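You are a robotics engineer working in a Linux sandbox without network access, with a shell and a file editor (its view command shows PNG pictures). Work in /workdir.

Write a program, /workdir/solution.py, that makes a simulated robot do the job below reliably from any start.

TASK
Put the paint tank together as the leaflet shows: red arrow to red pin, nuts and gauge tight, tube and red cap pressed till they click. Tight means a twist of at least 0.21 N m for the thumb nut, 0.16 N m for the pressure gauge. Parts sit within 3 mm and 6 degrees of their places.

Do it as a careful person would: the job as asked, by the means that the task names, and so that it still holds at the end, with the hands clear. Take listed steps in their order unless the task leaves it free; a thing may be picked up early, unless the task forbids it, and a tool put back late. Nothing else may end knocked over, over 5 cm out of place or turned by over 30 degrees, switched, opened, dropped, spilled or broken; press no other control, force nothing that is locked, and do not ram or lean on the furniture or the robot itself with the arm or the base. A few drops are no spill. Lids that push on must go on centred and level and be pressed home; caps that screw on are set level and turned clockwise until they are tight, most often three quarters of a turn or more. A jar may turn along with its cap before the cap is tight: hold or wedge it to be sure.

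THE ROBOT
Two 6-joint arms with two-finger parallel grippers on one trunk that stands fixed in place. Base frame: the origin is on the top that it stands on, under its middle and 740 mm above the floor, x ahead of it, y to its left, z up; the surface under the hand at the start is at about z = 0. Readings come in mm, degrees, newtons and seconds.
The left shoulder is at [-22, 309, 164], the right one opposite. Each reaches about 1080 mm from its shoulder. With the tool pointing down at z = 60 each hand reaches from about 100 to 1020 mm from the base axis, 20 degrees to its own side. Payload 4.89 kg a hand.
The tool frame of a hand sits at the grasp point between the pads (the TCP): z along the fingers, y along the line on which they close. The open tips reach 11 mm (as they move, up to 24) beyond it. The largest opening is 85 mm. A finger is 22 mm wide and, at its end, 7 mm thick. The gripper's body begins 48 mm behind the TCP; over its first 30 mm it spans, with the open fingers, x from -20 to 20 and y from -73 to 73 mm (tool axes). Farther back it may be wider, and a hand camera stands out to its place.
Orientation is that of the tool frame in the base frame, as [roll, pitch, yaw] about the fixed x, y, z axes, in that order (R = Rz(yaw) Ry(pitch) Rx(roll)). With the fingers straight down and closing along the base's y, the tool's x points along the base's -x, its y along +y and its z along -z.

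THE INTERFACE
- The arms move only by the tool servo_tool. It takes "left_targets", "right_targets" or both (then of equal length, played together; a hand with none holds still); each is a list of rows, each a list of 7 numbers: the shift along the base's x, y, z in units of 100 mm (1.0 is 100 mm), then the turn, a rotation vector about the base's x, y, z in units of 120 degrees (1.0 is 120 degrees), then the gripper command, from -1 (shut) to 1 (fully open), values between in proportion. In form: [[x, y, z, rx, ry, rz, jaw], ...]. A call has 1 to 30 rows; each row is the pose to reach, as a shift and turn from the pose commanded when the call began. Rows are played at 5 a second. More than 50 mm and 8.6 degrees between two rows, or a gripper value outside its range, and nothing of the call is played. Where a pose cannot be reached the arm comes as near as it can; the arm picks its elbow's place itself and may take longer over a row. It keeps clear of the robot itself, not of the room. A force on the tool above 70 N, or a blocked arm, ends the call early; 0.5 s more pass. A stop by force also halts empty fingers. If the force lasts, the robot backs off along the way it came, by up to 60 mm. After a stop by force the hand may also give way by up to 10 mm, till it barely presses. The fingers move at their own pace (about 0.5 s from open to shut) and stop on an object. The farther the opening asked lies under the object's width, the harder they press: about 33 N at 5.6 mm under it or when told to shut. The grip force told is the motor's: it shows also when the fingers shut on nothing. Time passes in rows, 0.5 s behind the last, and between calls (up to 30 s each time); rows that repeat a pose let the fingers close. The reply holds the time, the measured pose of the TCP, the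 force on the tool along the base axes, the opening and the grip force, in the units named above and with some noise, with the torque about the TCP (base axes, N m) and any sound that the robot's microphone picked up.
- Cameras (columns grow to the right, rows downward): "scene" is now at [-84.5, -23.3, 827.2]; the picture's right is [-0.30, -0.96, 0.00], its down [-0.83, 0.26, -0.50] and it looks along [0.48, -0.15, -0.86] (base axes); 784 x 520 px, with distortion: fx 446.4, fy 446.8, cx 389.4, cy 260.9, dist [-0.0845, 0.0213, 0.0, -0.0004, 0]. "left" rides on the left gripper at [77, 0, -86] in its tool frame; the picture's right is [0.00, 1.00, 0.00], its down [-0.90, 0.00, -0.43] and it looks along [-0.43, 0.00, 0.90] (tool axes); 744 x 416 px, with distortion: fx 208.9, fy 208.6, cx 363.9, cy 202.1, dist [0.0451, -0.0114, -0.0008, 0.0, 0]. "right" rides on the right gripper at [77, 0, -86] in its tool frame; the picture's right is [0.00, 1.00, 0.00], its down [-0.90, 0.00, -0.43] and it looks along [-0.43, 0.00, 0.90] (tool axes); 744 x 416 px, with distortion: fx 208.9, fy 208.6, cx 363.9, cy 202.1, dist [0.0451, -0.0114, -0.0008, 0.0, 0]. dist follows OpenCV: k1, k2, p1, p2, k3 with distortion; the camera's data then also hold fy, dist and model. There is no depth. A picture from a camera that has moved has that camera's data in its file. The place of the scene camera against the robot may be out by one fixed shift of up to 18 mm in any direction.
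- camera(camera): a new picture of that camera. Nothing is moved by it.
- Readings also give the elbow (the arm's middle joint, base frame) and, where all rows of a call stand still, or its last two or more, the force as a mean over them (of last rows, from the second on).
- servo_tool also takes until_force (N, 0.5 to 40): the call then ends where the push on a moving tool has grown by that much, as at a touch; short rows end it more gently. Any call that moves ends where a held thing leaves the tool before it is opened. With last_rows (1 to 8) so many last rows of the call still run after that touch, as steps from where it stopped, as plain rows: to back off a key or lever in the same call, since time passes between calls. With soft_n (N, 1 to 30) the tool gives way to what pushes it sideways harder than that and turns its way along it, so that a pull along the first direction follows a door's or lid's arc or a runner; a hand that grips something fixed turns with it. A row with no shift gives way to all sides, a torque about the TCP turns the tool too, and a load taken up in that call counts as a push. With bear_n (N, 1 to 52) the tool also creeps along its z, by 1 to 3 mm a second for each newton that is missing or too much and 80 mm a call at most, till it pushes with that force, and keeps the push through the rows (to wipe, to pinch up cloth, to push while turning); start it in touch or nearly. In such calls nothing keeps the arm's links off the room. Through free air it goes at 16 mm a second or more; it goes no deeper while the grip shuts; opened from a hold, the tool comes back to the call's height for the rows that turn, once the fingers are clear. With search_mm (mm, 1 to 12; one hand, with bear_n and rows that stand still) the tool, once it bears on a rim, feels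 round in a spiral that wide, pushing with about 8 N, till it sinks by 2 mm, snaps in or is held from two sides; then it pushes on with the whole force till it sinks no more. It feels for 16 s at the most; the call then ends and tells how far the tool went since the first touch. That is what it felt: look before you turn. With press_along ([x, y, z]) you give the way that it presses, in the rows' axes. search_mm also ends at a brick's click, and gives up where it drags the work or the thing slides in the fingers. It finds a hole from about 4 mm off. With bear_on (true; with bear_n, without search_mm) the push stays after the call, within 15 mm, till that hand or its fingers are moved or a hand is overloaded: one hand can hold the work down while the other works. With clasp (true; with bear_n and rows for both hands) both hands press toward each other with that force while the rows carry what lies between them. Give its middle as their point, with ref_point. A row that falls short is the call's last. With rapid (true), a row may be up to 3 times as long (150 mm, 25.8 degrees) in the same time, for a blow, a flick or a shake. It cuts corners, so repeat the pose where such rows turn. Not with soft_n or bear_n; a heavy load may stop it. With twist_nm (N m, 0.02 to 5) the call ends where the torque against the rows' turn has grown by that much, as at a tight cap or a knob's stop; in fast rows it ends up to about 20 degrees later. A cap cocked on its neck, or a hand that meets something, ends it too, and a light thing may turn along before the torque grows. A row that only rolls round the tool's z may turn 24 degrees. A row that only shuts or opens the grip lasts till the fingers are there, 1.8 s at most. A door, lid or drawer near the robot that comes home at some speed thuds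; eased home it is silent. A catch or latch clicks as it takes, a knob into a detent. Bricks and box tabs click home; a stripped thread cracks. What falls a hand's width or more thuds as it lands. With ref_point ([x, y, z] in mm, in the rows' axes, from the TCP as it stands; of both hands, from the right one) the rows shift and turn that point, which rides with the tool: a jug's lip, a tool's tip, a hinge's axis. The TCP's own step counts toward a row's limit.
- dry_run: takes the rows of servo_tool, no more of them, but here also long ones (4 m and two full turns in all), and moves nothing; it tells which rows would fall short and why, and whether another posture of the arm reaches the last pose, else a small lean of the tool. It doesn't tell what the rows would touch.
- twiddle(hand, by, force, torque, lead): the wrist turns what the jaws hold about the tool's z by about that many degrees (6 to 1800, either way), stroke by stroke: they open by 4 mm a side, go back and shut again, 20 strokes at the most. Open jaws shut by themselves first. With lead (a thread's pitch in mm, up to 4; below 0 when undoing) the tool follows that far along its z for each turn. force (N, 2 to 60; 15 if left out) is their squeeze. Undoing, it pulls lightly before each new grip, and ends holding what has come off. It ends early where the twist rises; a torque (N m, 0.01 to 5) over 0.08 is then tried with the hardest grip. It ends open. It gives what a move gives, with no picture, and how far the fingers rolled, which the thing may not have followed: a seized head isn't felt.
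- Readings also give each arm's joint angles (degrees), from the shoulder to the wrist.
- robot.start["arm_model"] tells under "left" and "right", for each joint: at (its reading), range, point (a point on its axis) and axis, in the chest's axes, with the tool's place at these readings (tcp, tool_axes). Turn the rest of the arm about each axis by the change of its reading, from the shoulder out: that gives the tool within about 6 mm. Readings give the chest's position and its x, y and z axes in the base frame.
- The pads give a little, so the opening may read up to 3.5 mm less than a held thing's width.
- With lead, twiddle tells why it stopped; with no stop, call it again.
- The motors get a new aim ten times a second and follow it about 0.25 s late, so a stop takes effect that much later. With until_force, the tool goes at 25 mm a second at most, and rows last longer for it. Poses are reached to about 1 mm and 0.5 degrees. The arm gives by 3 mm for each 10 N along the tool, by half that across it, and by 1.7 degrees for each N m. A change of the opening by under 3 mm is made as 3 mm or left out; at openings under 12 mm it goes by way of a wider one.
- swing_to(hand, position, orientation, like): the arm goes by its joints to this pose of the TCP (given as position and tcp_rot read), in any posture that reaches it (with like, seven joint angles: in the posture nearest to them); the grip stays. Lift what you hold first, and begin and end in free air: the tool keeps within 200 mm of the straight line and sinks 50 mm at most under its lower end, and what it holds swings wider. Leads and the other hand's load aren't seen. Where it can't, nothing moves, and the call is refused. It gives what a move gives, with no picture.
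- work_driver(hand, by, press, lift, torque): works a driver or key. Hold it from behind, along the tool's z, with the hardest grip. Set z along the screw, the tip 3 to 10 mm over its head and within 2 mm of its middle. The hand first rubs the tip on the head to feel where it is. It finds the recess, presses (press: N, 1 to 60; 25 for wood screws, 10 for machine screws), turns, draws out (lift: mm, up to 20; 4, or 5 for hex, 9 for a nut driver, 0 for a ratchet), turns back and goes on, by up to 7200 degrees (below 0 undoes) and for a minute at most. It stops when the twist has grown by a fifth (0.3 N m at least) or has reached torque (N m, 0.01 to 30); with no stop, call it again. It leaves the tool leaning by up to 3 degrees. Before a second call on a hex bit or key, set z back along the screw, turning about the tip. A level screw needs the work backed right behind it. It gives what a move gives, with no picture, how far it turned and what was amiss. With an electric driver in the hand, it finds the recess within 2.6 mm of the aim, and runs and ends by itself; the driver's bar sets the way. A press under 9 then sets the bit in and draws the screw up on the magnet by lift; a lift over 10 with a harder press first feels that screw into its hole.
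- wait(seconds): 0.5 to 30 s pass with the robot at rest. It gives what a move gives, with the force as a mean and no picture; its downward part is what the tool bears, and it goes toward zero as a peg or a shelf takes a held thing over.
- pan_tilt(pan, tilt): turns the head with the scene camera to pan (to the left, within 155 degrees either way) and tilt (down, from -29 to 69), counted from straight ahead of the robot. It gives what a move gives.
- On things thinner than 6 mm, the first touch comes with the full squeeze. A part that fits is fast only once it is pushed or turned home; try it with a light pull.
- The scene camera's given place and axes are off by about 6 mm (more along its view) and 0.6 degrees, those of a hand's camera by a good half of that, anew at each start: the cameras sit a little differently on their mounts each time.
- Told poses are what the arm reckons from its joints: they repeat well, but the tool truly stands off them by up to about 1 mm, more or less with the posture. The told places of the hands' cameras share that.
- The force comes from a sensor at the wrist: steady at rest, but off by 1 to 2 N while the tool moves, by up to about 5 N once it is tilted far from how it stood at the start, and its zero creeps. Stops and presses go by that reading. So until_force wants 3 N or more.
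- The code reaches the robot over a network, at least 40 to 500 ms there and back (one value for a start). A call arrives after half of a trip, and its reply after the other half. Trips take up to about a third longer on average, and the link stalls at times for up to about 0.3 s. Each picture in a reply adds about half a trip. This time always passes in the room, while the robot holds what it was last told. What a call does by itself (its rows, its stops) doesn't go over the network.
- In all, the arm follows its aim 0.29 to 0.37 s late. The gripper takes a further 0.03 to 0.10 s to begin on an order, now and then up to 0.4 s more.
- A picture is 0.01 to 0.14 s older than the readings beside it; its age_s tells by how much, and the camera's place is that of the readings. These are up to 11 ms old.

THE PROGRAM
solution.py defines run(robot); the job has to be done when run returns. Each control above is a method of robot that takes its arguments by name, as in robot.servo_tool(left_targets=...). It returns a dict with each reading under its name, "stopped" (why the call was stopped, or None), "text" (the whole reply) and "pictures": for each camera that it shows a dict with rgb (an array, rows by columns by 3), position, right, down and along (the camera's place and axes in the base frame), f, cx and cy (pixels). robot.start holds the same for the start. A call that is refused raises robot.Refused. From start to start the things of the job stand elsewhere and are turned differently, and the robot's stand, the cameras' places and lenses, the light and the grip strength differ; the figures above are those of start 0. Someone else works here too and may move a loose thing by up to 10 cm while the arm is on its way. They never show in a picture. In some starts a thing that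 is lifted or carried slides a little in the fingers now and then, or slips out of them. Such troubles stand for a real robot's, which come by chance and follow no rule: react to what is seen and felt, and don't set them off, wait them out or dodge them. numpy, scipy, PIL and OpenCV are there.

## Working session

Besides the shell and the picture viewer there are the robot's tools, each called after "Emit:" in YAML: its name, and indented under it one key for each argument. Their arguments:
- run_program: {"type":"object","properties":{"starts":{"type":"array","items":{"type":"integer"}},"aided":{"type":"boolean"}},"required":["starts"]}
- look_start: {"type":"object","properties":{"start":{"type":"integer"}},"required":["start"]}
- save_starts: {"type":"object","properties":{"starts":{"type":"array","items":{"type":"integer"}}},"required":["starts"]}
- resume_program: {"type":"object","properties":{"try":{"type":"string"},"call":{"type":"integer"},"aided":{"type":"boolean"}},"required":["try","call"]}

Start 0 reads:
time_s: 0.0
left_position: [388.3, 13.3, 372.9]
left_tcp_rot: [-180.0, 0.1, -179.9]
left_ft_force: [0.0, 0.0, 0.0]
left_wrist_torque: [0.0, 0.0, 0.0]
left_grip_width: 85.2
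left_grip_force: 0.0
left_joint angles: [36.2, 1.9, 0.0, 84.3, 86.2, 90.0, 36.3]
left_elbow: [67.0, 406.1, 588.9]
right_position: [309.7, -359.8, 318.9]
right_tcp_rot: [-179.9, 0.1, -179.9]
right_ft_force: [0.0, 0.0, 0.0]
right_wrist_torque: [0.0, 0.0, 0.0]
right_grip_width: 85.2
right_grip_force: 0.0
right_joint angles: [-17.9, -39.1, 0.0, 119.3, 80.3, 90.0, -18.0]
right_elbow: [-193.1, -330.9, 494.0]
chest position: [-0.1, -0.0, 164.0]
chest axes: [[1.0, 0.0004, 0.0], [-0.0004, 1.0, 0.0], [0.0, 0.0, 1.0]]
head pan, tilt: [-17.2, 59.8]
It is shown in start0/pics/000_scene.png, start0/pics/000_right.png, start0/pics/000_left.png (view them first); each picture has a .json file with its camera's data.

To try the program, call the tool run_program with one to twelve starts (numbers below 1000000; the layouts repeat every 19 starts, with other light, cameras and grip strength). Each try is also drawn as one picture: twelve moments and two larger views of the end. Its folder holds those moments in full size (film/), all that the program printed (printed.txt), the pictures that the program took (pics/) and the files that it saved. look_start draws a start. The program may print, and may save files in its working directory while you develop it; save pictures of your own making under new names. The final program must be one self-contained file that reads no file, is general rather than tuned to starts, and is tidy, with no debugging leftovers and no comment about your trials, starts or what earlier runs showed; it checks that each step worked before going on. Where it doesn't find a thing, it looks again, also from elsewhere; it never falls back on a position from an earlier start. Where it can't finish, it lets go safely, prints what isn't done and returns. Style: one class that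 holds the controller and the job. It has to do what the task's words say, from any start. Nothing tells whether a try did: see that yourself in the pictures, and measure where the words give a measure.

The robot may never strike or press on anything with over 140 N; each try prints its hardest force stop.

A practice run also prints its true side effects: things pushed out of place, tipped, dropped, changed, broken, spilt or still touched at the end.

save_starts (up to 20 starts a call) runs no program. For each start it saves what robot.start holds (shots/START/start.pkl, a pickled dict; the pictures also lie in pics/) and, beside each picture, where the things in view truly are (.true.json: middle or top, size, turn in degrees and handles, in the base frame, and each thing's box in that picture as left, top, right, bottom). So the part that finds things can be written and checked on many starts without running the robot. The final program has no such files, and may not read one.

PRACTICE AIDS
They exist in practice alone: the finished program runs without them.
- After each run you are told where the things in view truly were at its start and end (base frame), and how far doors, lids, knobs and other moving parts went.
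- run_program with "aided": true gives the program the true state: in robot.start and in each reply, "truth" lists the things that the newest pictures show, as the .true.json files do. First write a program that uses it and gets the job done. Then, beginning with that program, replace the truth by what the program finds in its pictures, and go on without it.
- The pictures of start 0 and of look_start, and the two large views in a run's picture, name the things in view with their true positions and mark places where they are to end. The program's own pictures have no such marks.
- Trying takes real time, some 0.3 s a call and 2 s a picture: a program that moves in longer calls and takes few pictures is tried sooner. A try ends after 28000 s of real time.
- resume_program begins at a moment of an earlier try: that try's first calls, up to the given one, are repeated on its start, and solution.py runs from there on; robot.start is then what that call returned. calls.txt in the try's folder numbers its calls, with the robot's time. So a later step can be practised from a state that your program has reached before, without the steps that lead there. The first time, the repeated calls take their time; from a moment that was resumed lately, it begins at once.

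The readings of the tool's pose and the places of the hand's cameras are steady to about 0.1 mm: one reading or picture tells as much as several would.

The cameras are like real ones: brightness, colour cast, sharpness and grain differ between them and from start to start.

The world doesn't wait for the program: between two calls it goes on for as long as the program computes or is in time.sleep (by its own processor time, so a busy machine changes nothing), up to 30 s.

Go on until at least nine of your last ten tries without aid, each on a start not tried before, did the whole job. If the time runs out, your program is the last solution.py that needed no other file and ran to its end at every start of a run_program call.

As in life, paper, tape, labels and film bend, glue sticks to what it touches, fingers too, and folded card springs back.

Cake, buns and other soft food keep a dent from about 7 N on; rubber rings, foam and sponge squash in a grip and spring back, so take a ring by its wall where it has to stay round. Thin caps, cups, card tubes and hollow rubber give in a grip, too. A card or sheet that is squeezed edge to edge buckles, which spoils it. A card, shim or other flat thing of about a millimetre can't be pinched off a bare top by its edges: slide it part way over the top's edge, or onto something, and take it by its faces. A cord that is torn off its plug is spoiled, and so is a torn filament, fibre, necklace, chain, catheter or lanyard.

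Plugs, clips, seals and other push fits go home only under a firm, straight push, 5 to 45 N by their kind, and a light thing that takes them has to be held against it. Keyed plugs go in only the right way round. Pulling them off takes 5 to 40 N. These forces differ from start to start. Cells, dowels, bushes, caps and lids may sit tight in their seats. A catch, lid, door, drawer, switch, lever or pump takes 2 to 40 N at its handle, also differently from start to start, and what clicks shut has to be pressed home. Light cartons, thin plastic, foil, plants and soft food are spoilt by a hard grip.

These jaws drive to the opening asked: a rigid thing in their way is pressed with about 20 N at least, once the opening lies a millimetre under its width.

```bash
cd /workdir; ls -laR . | head -50; cat start0/pics/*.json; nproc; free -g; python3 -c "import cv2, scipy, numpy; print(cv2.__version__, scipy.__version__, numpy.__version__)"
```

```text
.:
total 16
drwxr-xr-x  4 agent agent 4096 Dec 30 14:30 .
drwxr-xr-x 22 root  root  4096 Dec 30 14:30 ..
drwxr-xr-x  2 agent agent 4096 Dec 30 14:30 pics
drwxr-xr-x  3 agent agent 4096 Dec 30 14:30 start0

./pics:
total 8
drwxr-xr-x 2 agent agent 4096 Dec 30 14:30 .
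drwxr-xr-x 4 agent agent 4096 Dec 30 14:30 ..

./start0:
total 12
drwxr-xr-x 3 agent agent 4096 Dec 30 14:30 .
drwxr-xr-x 4 agent agent 4096 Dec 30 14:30 ..
drwxr-xr-x 2 agent agent 4096 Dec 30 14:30 pics

./start0/pics:
total 1380
drwxr-xr-x 2 agent agent   4096 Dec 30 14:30 .
drwxr-xr-x 3 agent agent   4096 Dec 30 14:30 ..
-rw-r--r-- 1 agent agent    268 Jan  1  1970 000_left.json
-rw-r--r-- 1 agent agent 397115 Jan  1  1970 000_left.png
-rw-r--r-- 1 agent agent    270 Jan  1  1970 000_right.json
-rw-r--r-- 1 agent agent 445947 Jan  1  1970 000_right.png
-rw-r--r-- 1 agent agent    271 Jan  1  1970 000_scene.json
-rw-r--r-- 1 agent agent 545864 Jan  1  1970 000_scene.png
{"position": [310.9, 14.5, 459.5], "right": [-0.0015, 1.0, -0.0001], "down": [0.9027, 0.0015, 0.4303], "along": [0.4303, 0.0005, -0.9028], "f": 208.9, "cx": 363.9, "cy": 202.1, "fy": 208.6, "dist": [0.0451, -0.0114, -0.0008, 0.0, 0], "model": "radial", "age_s": 0.091}{"position": [232.2, -359.1, 404.7], "right": [-0.0025, 1.0, -0.0007], "down": [0.9022, 0.0025, 0.4314], "along": [0.4314, 0.0005, -0.9022], "f": 208.9, "cx": 363.9, "cy": 202.1, "fy": 208.6, "dist": [0.0451, -0.0114, -0.0008, 0.0, 0], "model": "radial", "age_s": 0.093}{"position": [-84.5, -23.3, 827.2], "right": [-0.2952, -0.9554, 0.0], "down": [-0.8254, 0.255, -0.5036], "along": [0.4812, -0.1486, -0.8639], "f": 446.4, "cx": 389.4, "cy": 260.9, "fy": 446.8, "dist": [-0.0845, 0.0213, 0.0, -0.0004, 0], "model": "radial", "age_s": 0.087}2
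               total        used        free      shared  buff/cache   available
Mem:               3           0           3           0           0           3
Swap:              0           0           0
4.12.0 1.16.1 2.3.5
```

View /workdir/start0/pics/000_scene.png

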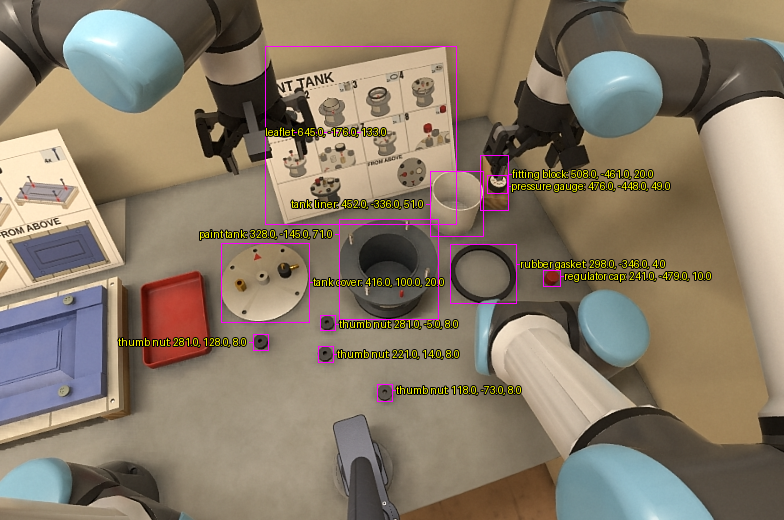

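View /workdir/start0/pics/000_right.png

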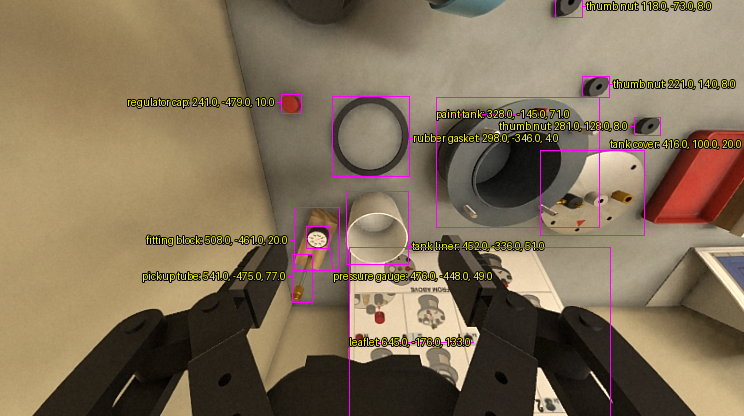

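View /workdir/start0/pics/000_left.png

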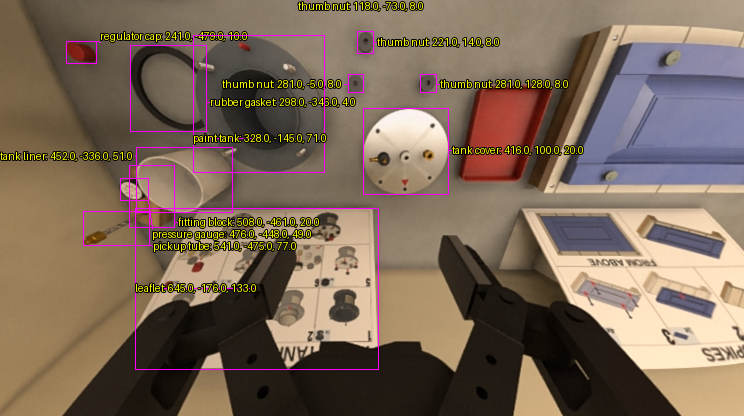

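Emit:
save_starts:
  starts: [0,1,2,3,4,5,6,7,8,9,10,11,12,13,14,15,16,17,18]

```text
shots/0: start.pkl, pics/000_scene.true.json, pics/000_right.true.json, pics/000_left.true.json
shots/1: start.pkl, pics/000_scene.true.json, pics/000_right.true.json, pics/000_left.true.json
shots/2: start.pkl, pics/000_scene.true.json, pics/000_right.true.json, pics/000_left.true.json
shots/3: start.pkl, pics/000_scene.true.json, pics/000_right.true.json, pics/000_left.true.json
shots/4: start.pkl, pics/000_scene.true.json, pics/000_right.true.json, pics/000_left.true.json
shots/5: start.pkl, pics/000_scene.true.json, pics/000_right.true.json, pics/000_left.true.json
shots/6: start.pkl, pics/000_scene.true.json, pics/000_right.true.json, pics/000_left.true.json
shots/7: start.pkl, pics/000_scene.true.json, pics/000_right.true.json, pics/000_left.true.json
shots/8: start.pkl, pics/000_scene.true.json, pics/000_right.true.json, pics/000_left.true.json
shots/9: start.pkl, pics/000_scene.true.json, pics/000_right.true.json, pics/000_left.true.json
shots/10: start.pkl, pics/000_scene.true.json, pics/000_right.true.json, pics/000_left.true.json
shots/11: start.pkl, pics/000_scene.true.json, pics/000_right.true.json, pics/000_left.true.json
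shots/12: start.pkl, pics/000_scene.true.json, pics/000_right.true.json, pics/000_left.true.json
shots/13: start.pkl, pics/000_scene.true.json, pics/000_right.true.json, pics/000_left.true.json
shots/14: start.pkl, pics/000_scene.true.json, pics/000_right.true.json, pics/000_left.true.json
shots/15: start.pkl, pics/000_scene.true.json, pics/000_right.true.json, pics/000_left.true.json
shots/16: start.pkl, pics/000_scene.true.json, pics/000_right.true.json, pics/000_left.true.json
shots/17: start.pkl, pics/000_scene.true.json, pics/000_right.true.json, pics/000_left.true.json
shots/18: start.pkl, pics/000_scene.true.json, pics/000_right.true.json, pics/000_left.true.json
```

```bash
cd /workdir; ls -R shots/0; cat shots/0/pics/000_scene.true.json; echo; cat shots/0/pics/000_right.true.json; python3 -c "
import pickle
d=pickle.load(open('shots/0/start.pkl','rb'))
for k,v in d.items():
    if k=='pictures':
        for c,p in v.items(): print(c,{a:(b if a!='rgb' else b.shape) for a,b in p.items()})
    else: print(k,v)
"
```

```text
shots/0:
pics
start.pkl

shots/0/pics:
000_left.json
000_left.png
000_left.true.json
000_right.json
000_right.png
000_right.true.json
000_scene.json
000_scene.png
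000_scene.true.json
{"time_s": 0.0, "things": [{"name": "tank liner", "centre": [452.0, -336.0, 51.0], "size": [107.0, 107.0, 102.0], "yaw": -94.0, "tilt": 0, "foot_top_z": [0.0, 102.0], "box": [430, 171, 483, 236]}, {"name": "rubber gasket", "centre": [298.0, -346.0, 4.0], "size": [140.0, 140.0, 8.0], "yaw": -95.0, "tilt": 0, "foot_top_z": [0.0, 8.0], "box": [450, 244, 516, 303]}, {"name": "tank cover", "centre": [416.0, 100.0, 20.0], "size": [184.0, 184.0, 40.0], "yaw": 95.0, "tilt": 0, "foot_top_z": [0.0, 40.0], "box": [221, 243, 309, 322]}, {"name": "thumb nut", "centre": [118.0, -73.0, 8.0], "size": [28.0, 27.0, 16.0], "yaw": -32.0, "tilt": 0, "foot_top_z": [0.0, 16.0], "box": [377, 384, 392, 401]}, {"name": "thumb nut", "centre": [221.0, 14.0, 8.0], "size": [28.0, 27.0, 16.0], "yaw": 167.0, "tilt": 0, "foot_top_z": [0.0, 16.0], "box": [318, 346, 333, 362]}, {"name": "thumb nut", "centre": [281.0, 128.0, 8.0], "size": [28.0, 27.0, 16.0], "yaw": -12.0, "tilt": 0, "foot_top_z": [0.0, 16.0], "box": [253, 334, 268, 350]}, {"name": "thumb nut", "centre": [281.0, -5.0, 8.0], "size": [28.0, 27.0, 16.0], "yaw": -165.0, "tilt": 0, "foot_top_z": [0.0, 16.0], "box": [320, 315, 335, 330]}, {"name": "pressure gauge", "centre": [476.0, -448.0, 49.0], "size": [42.0, 42.0, 37.0], "yaw": -113.0, "tilt": 0, "foot_top_z": [30.0, 67.0], "box": [487, 175, 507, 193]}, {"name": "pickup tube", "centre": [541.0, -475.0, 77.0], "size": [18.0, 18.0, 146.0], "yaw": -113.0, "tilt": 0, "foot_top_z": [4.0, 150.0]}, {"name": "regulator cap", "centre": [241.0, -479.0, 10.0], "size": [28.0, 28.0, 20.0], "yaw": -131.0, "tilt": 0, "foot_top_z": [0.0, 20.0], "box": [543, 270, 560, 286]}, {"name": "paint tank", "centre": [328.0, -145.0, 71.0], "size": [184.0, 184.0, 141.0], "yaw": -90.0, "tilt": 0, "foot_top_z":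 [0.0, 141.0], "box": [339, 219, 438, 319]}, {"name": "fitting block", "centre": [508.0, -461.0, 20.0], "size": [56.0, 130.0, 40.0], "yaw": -113.0, "tilt": 0, "foot_top_z": [0.0, 40.0], "box": [480, 155, 508, 210]}, {"name": "leaflet", "centre": [645.0, -176.0, 133.0], "size": [420.0, 193.0, 265.0], "yaw": -89.0, "tilt": 0, "foot_top_z": [0.0, 265.0], "box": [265, 46, 456, 224]}]}
{"time_s": 0.0, "things": [{"name": "tank liner", "centre": [452.0, -336.0, 51.0], "size": [107.0, 107.0, 102.0], "yaw": -94.0, "tilt": 0, "foot_top_z": [0.0, 102.0], "box": [346, 191, 408, 264]}, {"name": "rubber gasket", "centre": [298.0, -346.0, 4.0], "size": [140.0, 140.0, 8.0], "yaw": -95.0, "tilt": 0, "foot_top_z": [0.0, 8.0], "box": [332, 96, 409, 176]}, {"name": "tank cover", "centre": [416.0, 100.0, 20.0], "size": [184.0, 184.0, 40.0], "yaw": 95.0, "tilt": 0, "foot_top_z": [0.0, 40.0], "box": [540, 150, 644, 235]}, {"name": "thumb nut", "centre": [118.0, -73.0, 8.0], "size": [28.0, 27.0, 16.0], "yaw": -32.0, "tilt": 0, "foot_top_z": [0.0, 16.0], "box": [555, -12, 582, 17]}, {"name": "thumb nut", "centre": [221.0, 14.0, 8.0], "size": [28.0, 27.0, 16.0], "yaw": 167.0, "tilt": 0, "foot_top_z": [0.0, 16.0], "box": [582, 76, 609, 97]}, {"name": "thumb nut", "centre": [281.0, 128.0, 8.0], "size": [28.0, 27.0, 16.0], "yaw": -12.0, "tilt": 0, "foot_top_z": [0.0, 16.0], "box": [634, 117, 660, 135]}, {"name": "thumb nut", "centre": [281.0, -5.0, 8.0], "size": [28.0, 27.0, 16.0], "yaw": -165.0, "tilt": 0, "foot_top_z": [0.0, 16.0]}, {"name": "pressure gauge", "centre": [476.0, -448.0, 49.0], "size": [42.0, 42.0, 37.0], "yaw": -113.0, "tilt": 0, "foot_top_z": [30.0, 67.0], "box": [306, 226, 329, 248]}, {"name": "pickup tube", "centre": [541.0, -475.0, 77.0], "size": [18.0, 18.0, 146.0], "yaw": -113.0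, "tilt": 0, "foot_top_z": [4.0, 150.0], "box": [292, 254, 312, 302]}, {"name": "regulator cap", "centre": [241.0, -479.0, 10.0], "size": [28.0, 28.0, 20.0], "yaw": -131.0, "tilt": 0, "foot_top_z": [0.0, 20.0], "box": [281, 94, 301, 113]}, {"name": "paint tank", "centre": [328.0, -145.0, 71.0], "size": [184.0, 184.0, 141.0], "yaw": -90.0, "tilt": 0, "foot_top_z": [0.0, 141.0], "box": [436, 97, 599, 227]}, {"name": "fitting block", "centre": [508.0, -461.0, 20.0], "size": [56.0, 130.0, 40.0], "yaw": -113.0, "tilt": 0, "foot_top_z": [0.0, 40.0], "box": [294, 207, 339, 270]}, {"name": "leaflet", "centre": [645.0, -176.0, 133.0], "size": [420.0, 193.0, 265.0], "yaw": -89.0, "tilt": 0, "foot_top_z": [0.0, 265.0], "box": [349, 247, 610, 441]}]}stopped None
text time_s: 0.0
left_position: [388.3, 13.3, 372.9]
left_tcp_rot: [-180.0, 0.1, -179.9]
left_ft_force: [0.0, 0.0, 0.0]
left_wrist_torque: [0.0, 0.0, 0.0]
left_grip_width: 85.2
left_grip_force: 0.0
left_joint angles: [36.2, 1.9, 0.0, 84.3, 86.2, 90.0, 36.3]
left_elbow: [67.0, 406.1, 588.9]
right_position: [309.7, -359.8, 318.9]
right_tcp_rot: [-179.9, 0.1, -179.9]
right_ft_force: [0.0, 0.0, 0.0]
right_wrist_torque: [0.0, 0.0, 0.0]
right_grip_width: 85.2
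right_grip_force: 0.0
right_joint angles: [-17.9, -39.1, 0.0, 119.3, 80.3, 90.0, -18.0]
right_elbow: [-193.1, -330.9, 494.0]
chest position: [-0.1, -0.0, 164.0]
chest axes: [[1.0, 0.0004, 0.0], [-0.0004, 1.0, 0.0], [0.0, 0.0, 1.0]]
head pan, tilt: [-17.2, 59.8]
time_s 0.0
left_position [388.3, 13.3, 372.9]
left_tcp_rot [-180.0, 0.1, -179.9]
left_ft_force [0.0, 0.0, 0.0]
left_wrist_torque [0.0, 0.0, 0.0]
left_grip_width 85.2
left_grip_force 0.0
left_joint angles [36.2, 1.9, 0.0, 84.3, 86.2, 90.0, 36.3]
left_elbow [67.0, 406.1, 588.9]
right_position [309.7, -359.8, 318.9]
right_tcp_rot [-179.9, 0.1, -179.9]
right_ft_force [0.0, 0.0, 0.0]
right_wrist_torque [0.0, 0.0, 0.0]
right_grip_width 85.2
right_grip_force 0.0
right_joint angles [-17.9, -39.1, 0.0, 119.3, 80.3, 90.0, -18.0]
right_elbow [-193.1, -330.9, 494.0]
chest position [-0.1, -0.0, 164.0]
chest axes [[1.0, 0.0004, 0.0], [-0.0004, 1.0, 0.0], [0.0, 0.0, 1.0]]
head pan, tilt [-17.2, 59.8]
scene {'position': array([-84.5, -23.3, 827.2]), 'right': array([-0.2952, -0.9554,  0.    ]), 'down': array([-0.8254,  0.255 , -0.5036]), 'along': array([ 0.4812, -0.1486, -0.8639]), 'f': 446.4, 'cx': 389.4, 'cy': 260.9, 'fy': 446.8, 'dist': array([-0.0845,  0.0213,  0.    , -0.0004,  0.    ]), 'model': 'radial', 'age_s': 0.087, 'rgb': (520, 784, 3)}
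right {'position': array([ 232.2, -359.1,  404.7]), 'right': array([-2.5e-03,  1.0e+00, -7.0e-04]), 'down': array([0.9022, 0.0025, 0.4314]), 'along': array([ 4.314e-01,  5.000e-04, -9.022e-01]), 'f': 208.9, 'cx': 363.9, 'cy': 202.1, 'fy': 208.6, 'dist': array([ 0.0451, -0.0114, -0.0008,  0.    ,  0.    ]), 'model': 'radial', 'age_s': 0.093, 'rgb': (416, 744, 3)}
left {'position': array([310.9,  14.5, 459.5]), 'right': array([-1.5e-03,  1.0e+00, -1.0e-04]), 'down': array([0.9027, 0.0015, 0.4303]), 'along': array([ 4.303e-01,  5.000e-04, -9.028e-01]), 'f': 208.9, 'cx': 363.9, 'cy': 202.1, 'fy': 208.6, 'dist': array([ 0.0451, -0.0114, -0.0008,  0.    ,  0.    ]), 'model': 'radial', 'age_s': 0.091, 'rgb': (416, 744, 3)}
arm_model {'left': {'at': [36.23, 1.86, 0.0, 84.31, 86.24, 90.01, 36.27], 'range': [[-170.0, 170.0], [-95.0, 112.0], [0.0, 0.0], [2.0, 164.0], [-66.0, 273.0], [-170.0, 170.0], [-175.0, 175.0]], 'point': [[60.0, 420.0, 0.0], [-21.6, 308.7, 0.0], [-21.6, 308.7, 0.0], [67.0, 406.2, 424.8], [382.5, 175.0, 451.0], [307.4, 72.6, 451.0], [388.2, 13.4, 351.1]], 'axis': [[0.0, 0.0, -1.0], [0.5911, 0.8066, 0.0], [0.0, 0.0, 0.0], [0.5911, 0.8066, 0.0], [-0.5911, -0.8066, 0.0], [0.8066, -0.5911, 0.0011], [-0.001, 0.0005, 1.0]], 'slides': [False, False, False, False, False, False, False], 'tcp': [388.3, 13.3, 209.0], 'tool_axes': [[-1.0, -0.0007, -0.001], [-0.0007, 1.0, -0.0005], [0.001, -0.0005, -1.0]]}, 'right': {'at': [-17.92, -39.07, 0.0, 119.27, 80.33, 90.03, -18.03], 'range': [[-170.0, 170.0], [-95.0, 112.0], [0.0, 0.0], [2.0, 164.0], [-66.0, 273.0], [-170.0, 170.0], [-175.0, 175.0]], 'point': [[60.0, -420.0, 0.0], [102.5, -288.7, 0.0], [102.5, -288.7, 0.0], [-192.7, -330.9, 330.0], [174.9, -449.8, 396.7], [213.9, -328.9, 396.7], [309.3, -359.8, 296.9]], 'axis': [[0.0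, 0.0, 1.0], [0.3077, 0.9515, 0.0], [0.0, 0.0, 0.0], [0.3077, 0.9515, 0.0], [-0.3077, -0.9515, 0.0], [-0.9515, 0.3077, -0.0022], [0.0019, -0.0012, -1.0]], 'slides': [False, False, False, False, False, False, False], 'tcp': [309.5, -360.0, 154.9], 'tool_axes': [[-1.0, -0.0019, -0.0019], [-0.0019, 1.0, -0.0012], [0.0019, -0.0012, -1.0]]}}
```

```bash
cd /workdir; python3 -c "
import json,glob,pickle
for s in range(19):
    th={}
    for c in ['scene','left','right']:
        for t in json.load(open(f'shots/{s}/pics/000_{c}.true.json'))['things']:
            th[(t['name'],tuple(t['centre']))]=t
    d=pickle.load(open(f'shots/{s}/start.pkl','rb'))
    print('---',s,d['left_position'],d['right_position'],d['head pan, tilt'],d['chest position'],d['pictures']['scene']['position'])
    for k,t in sorted(th.items()):
        print('   ',t['name'],t['centre'],t['size'],t['yaw'],t['foot_top_z'], {a:b for a,b in t.items() if a not in ('name','centre','size','yaw','foot_top_z','box','tilt')})
" > all.txt; head -90 all.txt; grep -- '---' all.txt
python3 -c "
from PIL import Image
for k in range(0,19,6):
    W=Image.new('RGB',(784*2,520*3))
    for i,s in enumerate(range(k,min(19,k+6))):
        W.paste(Image.open(f'shots/{s}/pics/000_scene.png'),((i%2)*784,(i//2)*520))
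    W.save(f'pics/m{k}.png')
"
```

```text
--- 0 [388.3, 13.3, 372.9] [309.7, -359.8, 318.9] [-17.2, 59.8] [-0.1, -0.0, 164.0] [-84.5 -23.3 827.2]
    fitting block [508.0, -461.0, 20.0] [56.0, 130.0, 40.0] -113.0 [0.0, 40.0] {}
    leaflet [645.0, -176.0, 133.0] [420.0, 193.0, 265.0] -89.0 [0.0, 265.0] {}
    paint tank [328.0, -145.0, 71.0] [184.0, 184.0, 141.0] -90.0 [0.0, 141.0] {}
    pickup tube [541.0, -475.0, 77.0] [18.0, 18.0, 146.0] -113.0 [4.0, 150.0] {}
    pressure gauge [476.0, -448.0, 49.0] [42.0, 42.0, 37.0] -113.0 [30.0, 67.0] {}
    regulator cap [241.0, -479.0, 10.0] [28.0, 28.0, 20.0] -131.0 [0.0, 20.0] {}
    rubber gasket [298.0, -346.0, 4.0] [140.0, 140.0, 8.0] -95.0 [0.0, 8.0] {}
    tank cover [416.0, 100.0, 20.0] [184.0, 184.0, 40.0] 95.0 [0.0, 40.0] {}
    tank liner [452.0, -336.0, 51.0] [107.0, 107.0, 102.0] -94.0 [0.0, 102.0] {}
    thumb nut [118.0, -73.0, 8.0] [28.0, 27.0, 16.0] -32.0 [0.0, 16.0] {}
    thumb nut [221.0, 14.0, 8.0] [28.0, 27.0, 16.0] 167.0 [0.0, 16.0] {}
    thumb nut [281.0, -5.0, 8.0] [28.0, 27.0, 16.0] -165.0 [0.0, 16.0] {}
    thumb nut [281.0, 128.0, 8.0] [28.0, 27.0, 16.0] -12.0 [0.0, 16.0] {}
--- 1 [559.2, -34.8, 307.8] [403.9, -389.7, 370.8] [-14.9, 61.6] [0.0, 0.1, 164.0] [-86.5 -19.6 824.7]
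    fitting block [467.0, -495.0, 20.0] [56.0, 130.0, 40.0] -103.0 [0.0, 40.0] {}
    leaflet [637.0, -216.0, 133.0] [420.0, 193.0, 265.0] -88.0 [0.0, 265.0] {}
    paint tank [328.0, -145.0, 71.0] [184.0, 184.0, 141.0] -90.0 [0.0, 141.0] {}
    pickup tube [501.0, -503.0, 77.0] [18.0, 18.0, 146.0] -103.0 [4.0, 150.0] {}
    pressure gauge [433.0, -488.0, 49.0] [42.0, 42.0, 37.0] -103.0 [30.0, 67.0] {}
    regulator cap [121.0, -272.0, 10.0] [28.0, 28.0, 20.0] 147.0 [0.0, 20.0] {}
    rubber gasket [313.0, -331.0, 4.0] [140.0, 140.0, 8.0] -92.0 [0.0, 8.0] {}
    tank cover [373.0, 95.0, 20.0] [184.0, 184.0, 40.0] -89.0 [0.0, 40.0] {}
    tank liner [458.0, -338.0, 51.0] [107.0, 107.0, 102.0] -90.0 [0.0, 102.0] {}
    thumb nut [156.0, 178.0, 8.0] [28.0, 27.0, 16.0] -59.0 [0.0, 16.0] {}
    thumb nut [199.0, -110.0, 8.0] [28.0, 27.0, 16.0] 168.0 [0.0, 16.0] {}
    thumb nut [460.0, -67.0, 8.0] [28.0, 27.0, 16.0] 84.0 [0.0, 16.0] {}
    thumb nut [474.0, -175.0, 8.0] [28.0, 27.0, 16.0] 81.0 [0.0, 16.0] {}
--- 2 [380.2, -76.0, 377.6] [358.6, -493.1, 282.7] [-26.9, 56.8] [-0.0, -0.0, 164.0] [-85.7 -37.7 831.4]
    fitting block [442.0, -567.0, 20.0] [56.0, 130.0, 40.0] -84.0 [0.0, 40.0] {}
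    leaflet [649.0, -316.0, 133.0] [420.0, 193.0, 265.0] -91.0 [0.0, 265.0] {}
    paint tank [328.0, -245.0, 71.0] [184.0, 184.0, 141.0] -90.0 [0.0, 141.0] {}
    pickup tube [476.0, -563.0, 77.0] [18.0, 18.0, 146.0] -84.0 [4.0, 150.0] {}
    pressure gauge [407.0, -571.0, 49.0] [42.0, 42.0, 37.0] -84.0 [30.0, 67.0] {}
    regulator cap [152.0, -312.0, 10.0] [28.0, 28.0, 20.0] -110.0 [0.0, 20.0] {}
    rubber gasket [303.0, -440.0, 4.0] [140.0, 140.0, 8.0] -90.0 [0.0, 8.0] {}
    tank cover [415.0, -34.0, 20.0] [184.0, 184.0, 40.0] -84.0 [0.0, 40.0] {}
    tank liner [455.0, -434.0, 51.0] [107.0, 107.0, 102.0] -105.0 [0.0, 102.0] {}
    thumb nut [265.0, -3.0, 8.0] [28.0, 27.0, 16.0] -1.0 [0.0, 16.0] {}
    thumb nut [451.0, -171.0, 8.0] [28.0, 27.0, 16.0] 81.0 [0.0, 16.0] {}
    thumb nut [468.0, -225.0, 8.0] [28.0, 27.0, 16.0] 163.0 [0.0, 16.0] {}
    thumb nut [499.0, -174.0, 8.0] [28.0, 27.0, 16.0] -35.0 [0.0, 16.0] {}
--- 3 [560.9, -13.4, 317.4] [310.6, -358.8, 316.8] [-16.3, 58.3] [0.1, 0.2, 164.1] [-82.1 -22.8 829.2]
    fitting block [524.0, -459.0, 20.0] [56.0, 130.0, 40.0] -117.0 [0.0, 40.0] {}
    leaflet [644.0, -171.0, 133.0] [420.0, 193.0, 265.0] -88.0 [0.0, 265.0] {}
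    paint tank [328.0, -145.0, 71.0] [184.0, 184.0, 141.0] -90.0 [0.0, 141.0] {}
    pickup tube [555.0, -474.0, 77.0] [18.0, 18.0, 146.0] -117.0 [4.0, 150.0] {}
    pressure gauge [493.0, -443.0, 49.0] [42.0, 42.0, 37.0] -117.0 [30.0, 67.0] {}
    regulator cap [147.0, -118.0, 10.0] [28.0, 28.0, 20.0] -9.0 [0.0, 20.0] {}
    rubber gasket [275.0, -350.0, 4.0] [140.0, 140.0, 8.0] 105.0 [0.0, 8.0] {}
    tank cover [433.0, 75.0, 20.0] [184.0, 184.0, 40.0] -90.0 [0.0, 40.0] {}
    tank liner [460.0, -328.0, 51.0] [107.0, 107.0, 102.0] -91.0 [0.0, 102.0] {}
    thumb nut [181.0, -64.0, 8.0] [28.0, 27.0, 16.0] 135.0 [0.0, 16.0] {}
    thumb nut [197.0, 23.0, 8.0] [28.0, 27.0, 16.0] -8.0 [0.0, 16.0] {}
    thumb nut [291.0, 131.0, 8.0] [28.0, 27.0, 16.0] -130.0 [0.0, 16.0] {}
    thumb nut [474.0, -103.0, 8.0] [28.0, 27.0, 16.0] 87.0 [0.0, 16.0] {}
--- 4 [473.3, 39.8, 392.8] [441.2, -346.7, 327.2] [-16.4, 61.9] [0.1, -0.1, 164.0] [-87.4 -21.4 824.3]
    fitting block [431.0, -474.0, 20.0] [56.0, 130.0, 40.0] -87.0 [0.0, 40.0] {}
    leaflet [638.0, -162.0, 133.0] [420.0, 193.0, 265.0] -88.0 [0.0, 265.0] {}
    paint tank [328.0, -145.0, 71.0] [184.0, 184.0, 141.0] -90.0 [0.0, 141.0] {}
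    pickup tube [466.0, -472.0, 77.0] [18.0, 18.0, 146.0] -87.0 [4.0, 150.0] {}
    pressure gauge [396.0, -476.0, 49.0] [42.0, 42.0, 37.0] -87.0 [30.0, 67.0] {}
    regulator cap [428.0, -538.0, 10.0] [28.0, 28.0, 20.0] -105.0 [0.0, 20.0] {}
    rubber gasket [233.0, -414.0, 4.0] [140.0, 140.0, 8.0] -111.0 [0.0, 8.0] {}
    tank cover [409.0, 109.0, 20.0] [184.0, 184.0, 40.0] -89.0 [0.0, 40.0] {}
    tank liner [433.0, -350.0, 51.0] [107.0, 107.0, 102.0] -67.0 [0.0, 102.0] {}
    thumb nut [121.0, -38.0, 8.0] [28.0, 27.0, 16.0] 123.0 [0.0, 16.0] {}
    thumb nut [229.0, 143.0, 8.0] [28.0, 27.0, 16.0] -159.0 [0.0, 16.0] {}
    thumb nut [471.0, -94.0, 8.0] [28.0, 27.0, 16.0] 103.0 [0.0, 16.0] {}
    thumb nut [499.0, -180.0, 8.0] [28.0, 27.0, 16.0] -101.0 [0.0, 16.0] {}
--- 5 [557.9, -57.8, 316.8] [501.8, -535.0, 297.0] [-35.2, 59.1] [0.1, -0.1, 163.9] [-94.6 -46.2 828.2]
    fitting block [389.0, -641.0, 20.0] [56.0, 130.0, 40.0] -96.0 [0.0, 40.0] {}
    leaflet [642.0, -345.0, 133.0] [420.0, 193.0, 265.0] -90.0 [0.0, 265.0] {}
    mangled spike [438.0, 260.0, 46.0] [19.0, 19.0, 82.0] -90.0 [5.0, 87.0] {}
    paint tank [328.0, -345.0, 71.0] [184.0, 184.0, 141.0] -90.0 [0.0, 141.0] {}
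    pickup tube [424.0, -645.0, 77.0] [18.0, 18.0, 146.0] -96.0 [4.0, 150.0] {}
    pressure gauge [354.0, -637.0, 49.0] [42.0, 42.0, 37.0] -96.0 [30.0, 67.0] {}
    red scrap tray [378.0, 85.0, 14.0] [125.0, 180.0, 28.0] -90.0 [0.0, 28.0] {}
    regulator cap [606.0, -640.0, 10.0] [28.0, 28.0, 20.0] 177.0 [0.0, 20.0] {}
    rubber gasket [103.0, -569.0, 4.0] [140.0, 140.0, 8.0] -169.0 [0.0, 8.0] {}
    tank cover [424.0, -117.0, 20.0] [184.0, 184.0, 40.0] -98.0 [0.0, 40.0] {}
    tank liner [444.0, -519.0, 51.0] [107.0, 107.0, 102.0] -103.0 [0.0, 102.0] {}
    thumb nut [148.0, -133.0, 8.0] [28.0, 27.0, 16.0] 166.0 [0.0, 16.0] {}
    thumb nut [230.0, 60.0, 8.0] [28.0, 27.0, 16.0] -87.0 [0.0, 16.0] {}
    thumb nut [280.0, -130.0, 8.0] [28.0, 27.0, 16.0] -26.0 [0.0, 16.0] {}
    thumb nut [469.0, -306.0, 8.0] [28.0, 27.0, 16.0] -168.0 [0.0, 16.0] {}
--- 6 [386.3, -41.9, 349.7] [463.3, -526.3, 383.5] [-50.5, 52.6] [0.1, 0.0, 164.0] [-103.4  -68.8  837.8]
    leaflet [642.0, -445.0, 133.0] [420.0, 193.0, 265.0] -90.0 [0.0, 265.0] {}
    mangled spike [258.0, 160.0, 46.0] [19.0, 19.0, 82.0] -90.0 [5.0, 87.0] {}
    mangled spike [438.0, 160.0, 46.0] [19.0, 19.0, 82.0] -90.0 [5.0, 87.0] {}
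--- 0 [388.3, 13.3, 372.9] [309.7, -359.8, 318.9] [-17.2, 59.8] [-0.1, -0.0, 164.0] [-84.5 -23.3 827.2]
--- 1 [559.2, -34.8, 307.8] [403.9, -389.7, 370.8] [-14.9, 61.6] [0.0, 0.1, 164.0] [-86.5 -19.6 824.7]
--- 2 [380.2, -76.0, 377.6] [358.6, -493.1, 282.7] [-26.9, 56.8] [-0.0, -0.0, 164.0] [-85.7 -37.7 831.4]
--- 3 [560.9, -13.4, 317.4] [310.6, -358.8, 316.8] [-16.3, 58.3] [0.1, 0.2, 164.1] [-82.1 -22.8 829.2]
--- 4 [473.3, 39.8, 392.8] [441.2, -346.7, 327.2] [-16.4, 61.9] [0.1, -0.1, 164.0] [-87.4 -21.4 824.3]
--- 5 [557.9, -57.8, 316.8] [501.8, -535.0, 297.0] [-35.2, 59.1] [0.1, -0.1, 163.9] [-94.6 -46.2 828.2]
--- 6 [386.3, -41.9, 349.7] [463.3, -526.3, 383.5] [-50.5, 52.6] [0.1, 0.0, 164.0] [-103.4  -68.8  837.8]
--- 7 [388.8, -8.8, 364.3] [502.2, -387.1, 328.0] [-22.4, 59.9] [0.0, 0.1, 164.0] [-87.2 -30.1 827. ]
--- 8 [467.6, -83.0, 365.7] [306.1, -470.6, 292.4] [-37.3, 57.6] [-0.1, 0.1, 164.1] [-94.6 -49.8 830.3]
--- 9 [559.1, 45.0, 340.8] [381.3, -411.7, 285.9] [-21.6, 61.9] [-0.1, -0.1, 163.9] [-89.7 -27.9 824.3]
--- 10 [473.4, 36.6, 389.4] [389.6, -403.8, 366.8] [-16.4, 61.5] [-0.0, 0.1, 164.2] [-86.8 -21.6 824.8]
--- 11 [468.5, -76.7, 379.1] [509.3, -545.3, 353.4] [-33.9, 51.0] [0.0, -0.1, 164.1] [-84.3 -50.8 840.3]
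--- 12 [560.7, 8.4, 347.7] [423.0, -368.6, 316.6] [-28.9, 59.2] [0.0, -0.0, 163.9] [-90.1 -38.6 828.1]
--- 13 [384.2, -57.3, 330.5] [404.6, -457.0, 366.9] [-33.6, 60.4] [0.1, -0.0, 163.9] [-95.1 -43.2 826.3]
--- 14 [560.9, -20.3, 305.5] [442.3, -567.9, 320.5] [-39.4, 55.6] [-0.0, -0.1, 164.0] [-94.4 -54.  833.2]
--- 15 [386.5, -41.0, 338.6] [495.8, -510.6, 383.4] [-50.8, 50.3] [-0.1, -0.1, 164.1] [-101.8  -71.3  841.4]
--- 16 [561.0, 0.9, 315.4] [320.3, -350.2, 342.3] [-13.1, 61.3] [-0.0, -0.1, 164.1] [-85.3 -17.4 825.2]
--- 17 [387.9, 17.6, 377.1] [429.4, -360.7, 365.0] [-13.1, 60.2] [0.1, -0.2, 164.0] [-83.8 -17.7 826.6]
--- 18 [467.5, 81.7, 385.5] [455.8, -326.4, 339.5] [-10.3, 60.6] [-0.1, 0.1, 164.0] [-83.6 -13.9 826. ]
```

View /workdir/pics/m0.png

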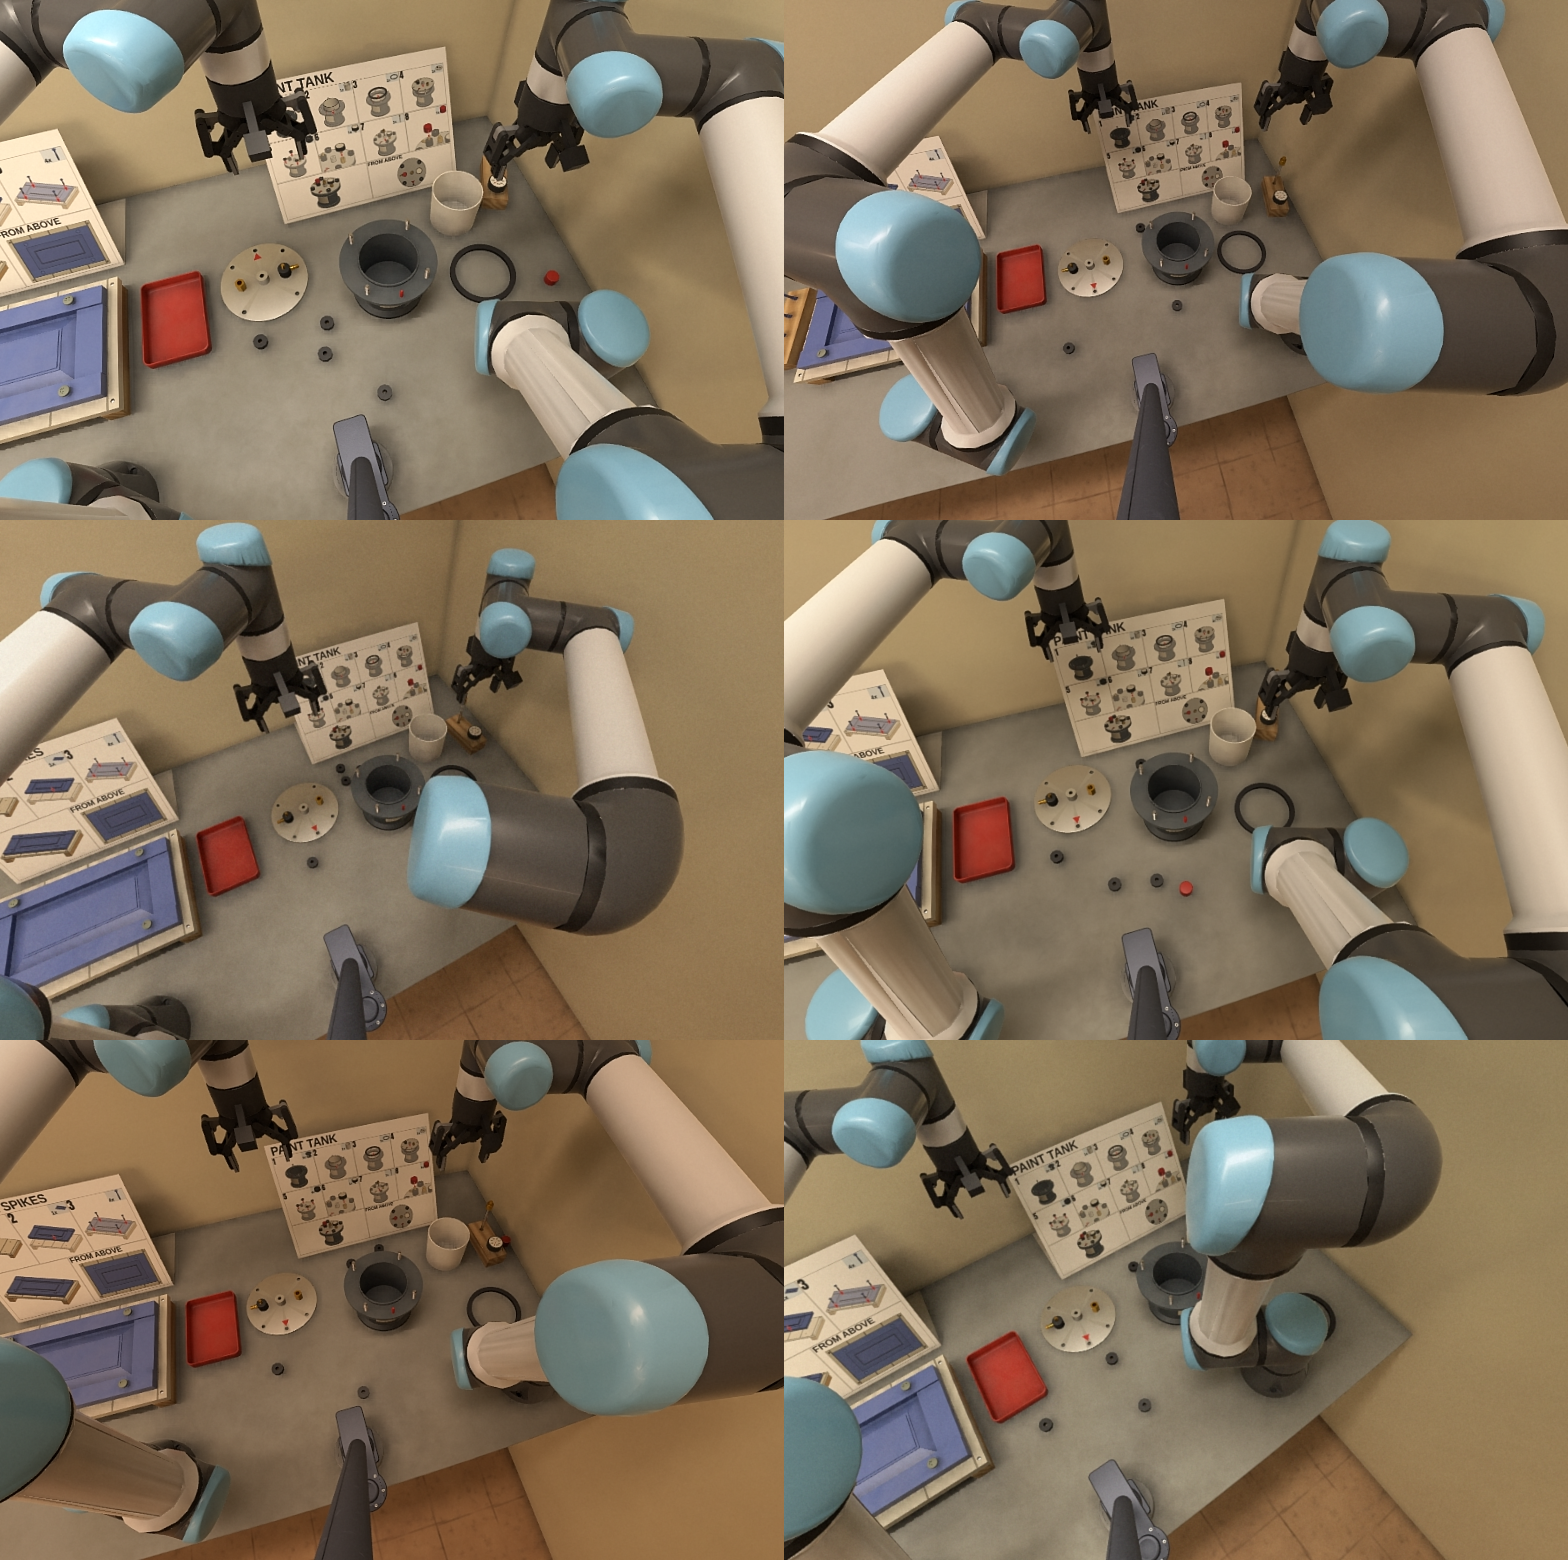

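```bash
cd /workdir; python3 -c "
import json,glob,pickle
ab={'fitting block':'blk','leaflet':'lf','paint tank':'TANK','pickup tube':'tube','pressure gauge':'gau','regulator cap':'cap','rubber gasket':'gask','tank cover':'cov','tank liner':'lin','thumb nut':'n'}
for s in range(19):
    th={}
    for c in ['scene','left','right']:
        for t in json.load(open(f'shots/{s}/pics/000_{c}.true.json'))['things']:
            th[(t['name'],tuple(t['centre']))]=t
    print(s,' '.join('%s(%d,%d%s)'%(ab[t['name']],t['centre'][0],t['centre'][1],',%d'%t['yaw'] if ab[t['name']] in('cov','TANK','blk') else '') for k,t in sorted(th.items()) if t['name'] in ab), set(k[0] for k in th if k[0] not in ab))
"
cat > solution.py <<'E'
import numpy as np
from PIL import Image
def run(robot):
    print(robot.start['text'])
    print(dir(robot))
    r=robot.swing_to(hand='left',position=[388,250,370],orientation=[-180,0,-180])
    print(r['text'])
    r=robot.pan_tilt(pan=-12,tilt=45)
    print(r['text'], list(r['pictures']))
    r=robot.camera(camera='scene')
    print(r['text'], list(r['pictures']))
    from scipy.spatial.transform import Rotation as R
    base=R.from_euler('xyz',[-180,0,-180],degrees=True)
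    o=(R.from_euler('y',-25,degrees=True)*base).as_euler('xyz',degrees=True)
    for p in [(500,-176,280),(560,-70,250),(560,-176,250),(560,-280,250)]:
        r=robot.swing_to(hand='right',position=list(p),orientation=list(map(float,o)))
        r=robot.camera(camera='right')
        print(r['text'])
E
```

```text
0 blk(508,-461,-113) lf(645,-176) TANK(328,-145,-90) tube(541,-475) gau(476,-448) cap(241,-479) gask(298,-346) cov(416,100,95) lin(452,-336) n(118,-73) n(221,14) n(281,-5) n(281,128) set()
1 blk(467,-495,-103) lf(637,-216) TANK(328,-145,-90) tube(501,-503) gau(433,-488) cap(121,-272) gask(313,-331) cov(373,95,-89) lin(458,-338) n(156,178) n(199,-110) n(460,-67) n(474,-175) set()
2 blk(442,-567,-84) lf(649,-316) TANK(328,-245,-90) tube(476,-563) gau(407,-571) cap(152,-312) gask(303,-440) cov(415,-34,-84) lin(455,-434) n(265,-3) n(451,-171) n(468,-225) n(499,-174) set()
3 blk(524,-459,-117) lf(644,-171) TANK(328,-145,-90) tube(555,-474) gau(493,-443) cap(147,-118) gask(275,-350) cov(433,75,-90) lin(460,-328) n(181,-64) n(197,23) n(291,131) n(474,-103) set()
4 blk(431,-474,-87) lf(638,-162) TANK(328,-145,-90) tube(466,-472) gau(396,-476) cap(428,-538) gask(233,-414) cov(409,109,-89) lin(433,-350) n(121,-38) n(229,143) n(471,-94) n(499,-180) set()
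5 blk(389,-641,-96) lf(642,-345) TANK(328,-345,-90) tube(424,-645) gau(354,-637) cap(606,-640) gask(103,-569) cov(424,-117,-98) lin(444,-519) n(148,-133) n(230,60) n(280,-130) n(469,-306) {'red scrap tray', 'mangled spike'}
6 lf(642,-445) TANK(328,-445,-90) tube(450,-794) gau(380,-799) cap(621,-704) gask(182,-705) cov(436,-225,-91) lin(394,-621) n(176,-347) n(260,-296) n(283,-240) n(292,-124) {'red scrap tray', 'short shutter', 'mangled spike'}
7 blk(495,-459,-89) lf(645,-165) TANK(328,-145,-90) tube(530,-458) gau(460,-459) cap(359,-430) gask(246,-377) cov(433,75,-90) lin(470,-317) n(160,18) n(233,-7) n(278,55) n(511,-191) set()
8 blk(493,-638,-94) lf(642,-345) TANK(328,-345,-90) tube(528,-641) gau(458,-636) cap(499,-401) gask(172,-647) cov(427,-113,-83) lin(455,-535) n(158,-63) n(204,-138) n(222,-214) n(286,-211) {'red scrap tray'}
9 blk(471,-443,-104) lf(642,-133) TANK(328,-145,-90) tube(505,-452) gau(437,-434) cap(203,-484) gask(286,-345) cov(412,89,-95) lin(469,-317) n(117,11) n(140,134) n(188,17) n(501,-119) set()
10 blk(482,-480,-92) lf(642,-145) TANK(328,-145,-90) tube(517,-481) gau(447,-478) cap(185,-495) gask(235,-358) cov(361,87,108) lin(461,-354) n(124,-124) n(131,46) n(473,-235) n(488,-98) set()
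11 blk(536,-749,-62) lf(645,-445) TANK(328,-445,-90) tube(567,-733) gau(505,-765) cap(331,-751) gask(202,-688) cov(428,-230,-92) lin(436,-618) n(82,-255) n(195,-339) n(302,-311) n(492,-483) {'red scrap tray', 'mangled spike'}
12 blk(493,-484,-77) lf(649,-119) TANK(328,-145,-90) tube(527,-476) gau(459,-492) cap(323,-508) gask(234,-373) cov(433,75,-90) lin(460,-331) n(164,125) n(202,7) n(261,112) n(309,123) set()
13 blk(371,-675,-71) lf(645,-388) TANK(328,-345,-90) tube(404,-664) gau(338,-686) gask(287,-530) cov(425,-128,-91) lin(447,-539) n(77,-106) n(192,-411) n(201,-188) n(257,-106) {'red scrap tray', 'mangled spike'}
14 blk(427,-660,-83) lf(641,-363) TANK(328,-345,-90) tube(462,-656) gau(392,-664) cap(504,-389) gask(211,-571) cov(421,-109,-93) lin(450,-529) n(159,-206) n(170,-127) n(193,-379) n(488,-243) {'red scrap tray', 'mangled spike'}
15 lf(644,-435) TANK(328,-445,-90) tube(435,-795) gau(368,-776) cap(605,-786) gask(189,-640) cov(379,-203,-94) lin(466,-648) n(132,-222) n(176,-301) n(202,-482) n(454,-482) {'red scrap tray', 'short shutter', 'mangled spike'}
16 blk(441,-470,-89) lf(641,-178) TANK(328,-145,-90) tube(476,-469) gau(406,-470) cap(632,-478) gask(213,-342) cov(411,78,-81) lin(454,-326) n(149,150) n(177,-134) n(273,88) n(481,-145) set()
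17 blk(508,-448,-84) lf(642,-145) TANK(328,-145,-90) tube(543,-445) gau(473,-452) cap(237,-455) gask(266,-333) cov(433,75,-90) lin(454,-323) n(171,123) n(247,53) n(271,158) n(306,3) set()
18 blk(548,-437,-91) lf(633,-138) TANK(328,-145,-90) tube(583,-438) gau(513,-437) cap(640,-500) gask(249,-361) cov(410,71,177) lin(452,-330) n(136,69) n(150,-103) n(245,112) n(487,-187) {'red scrap tray'}
```

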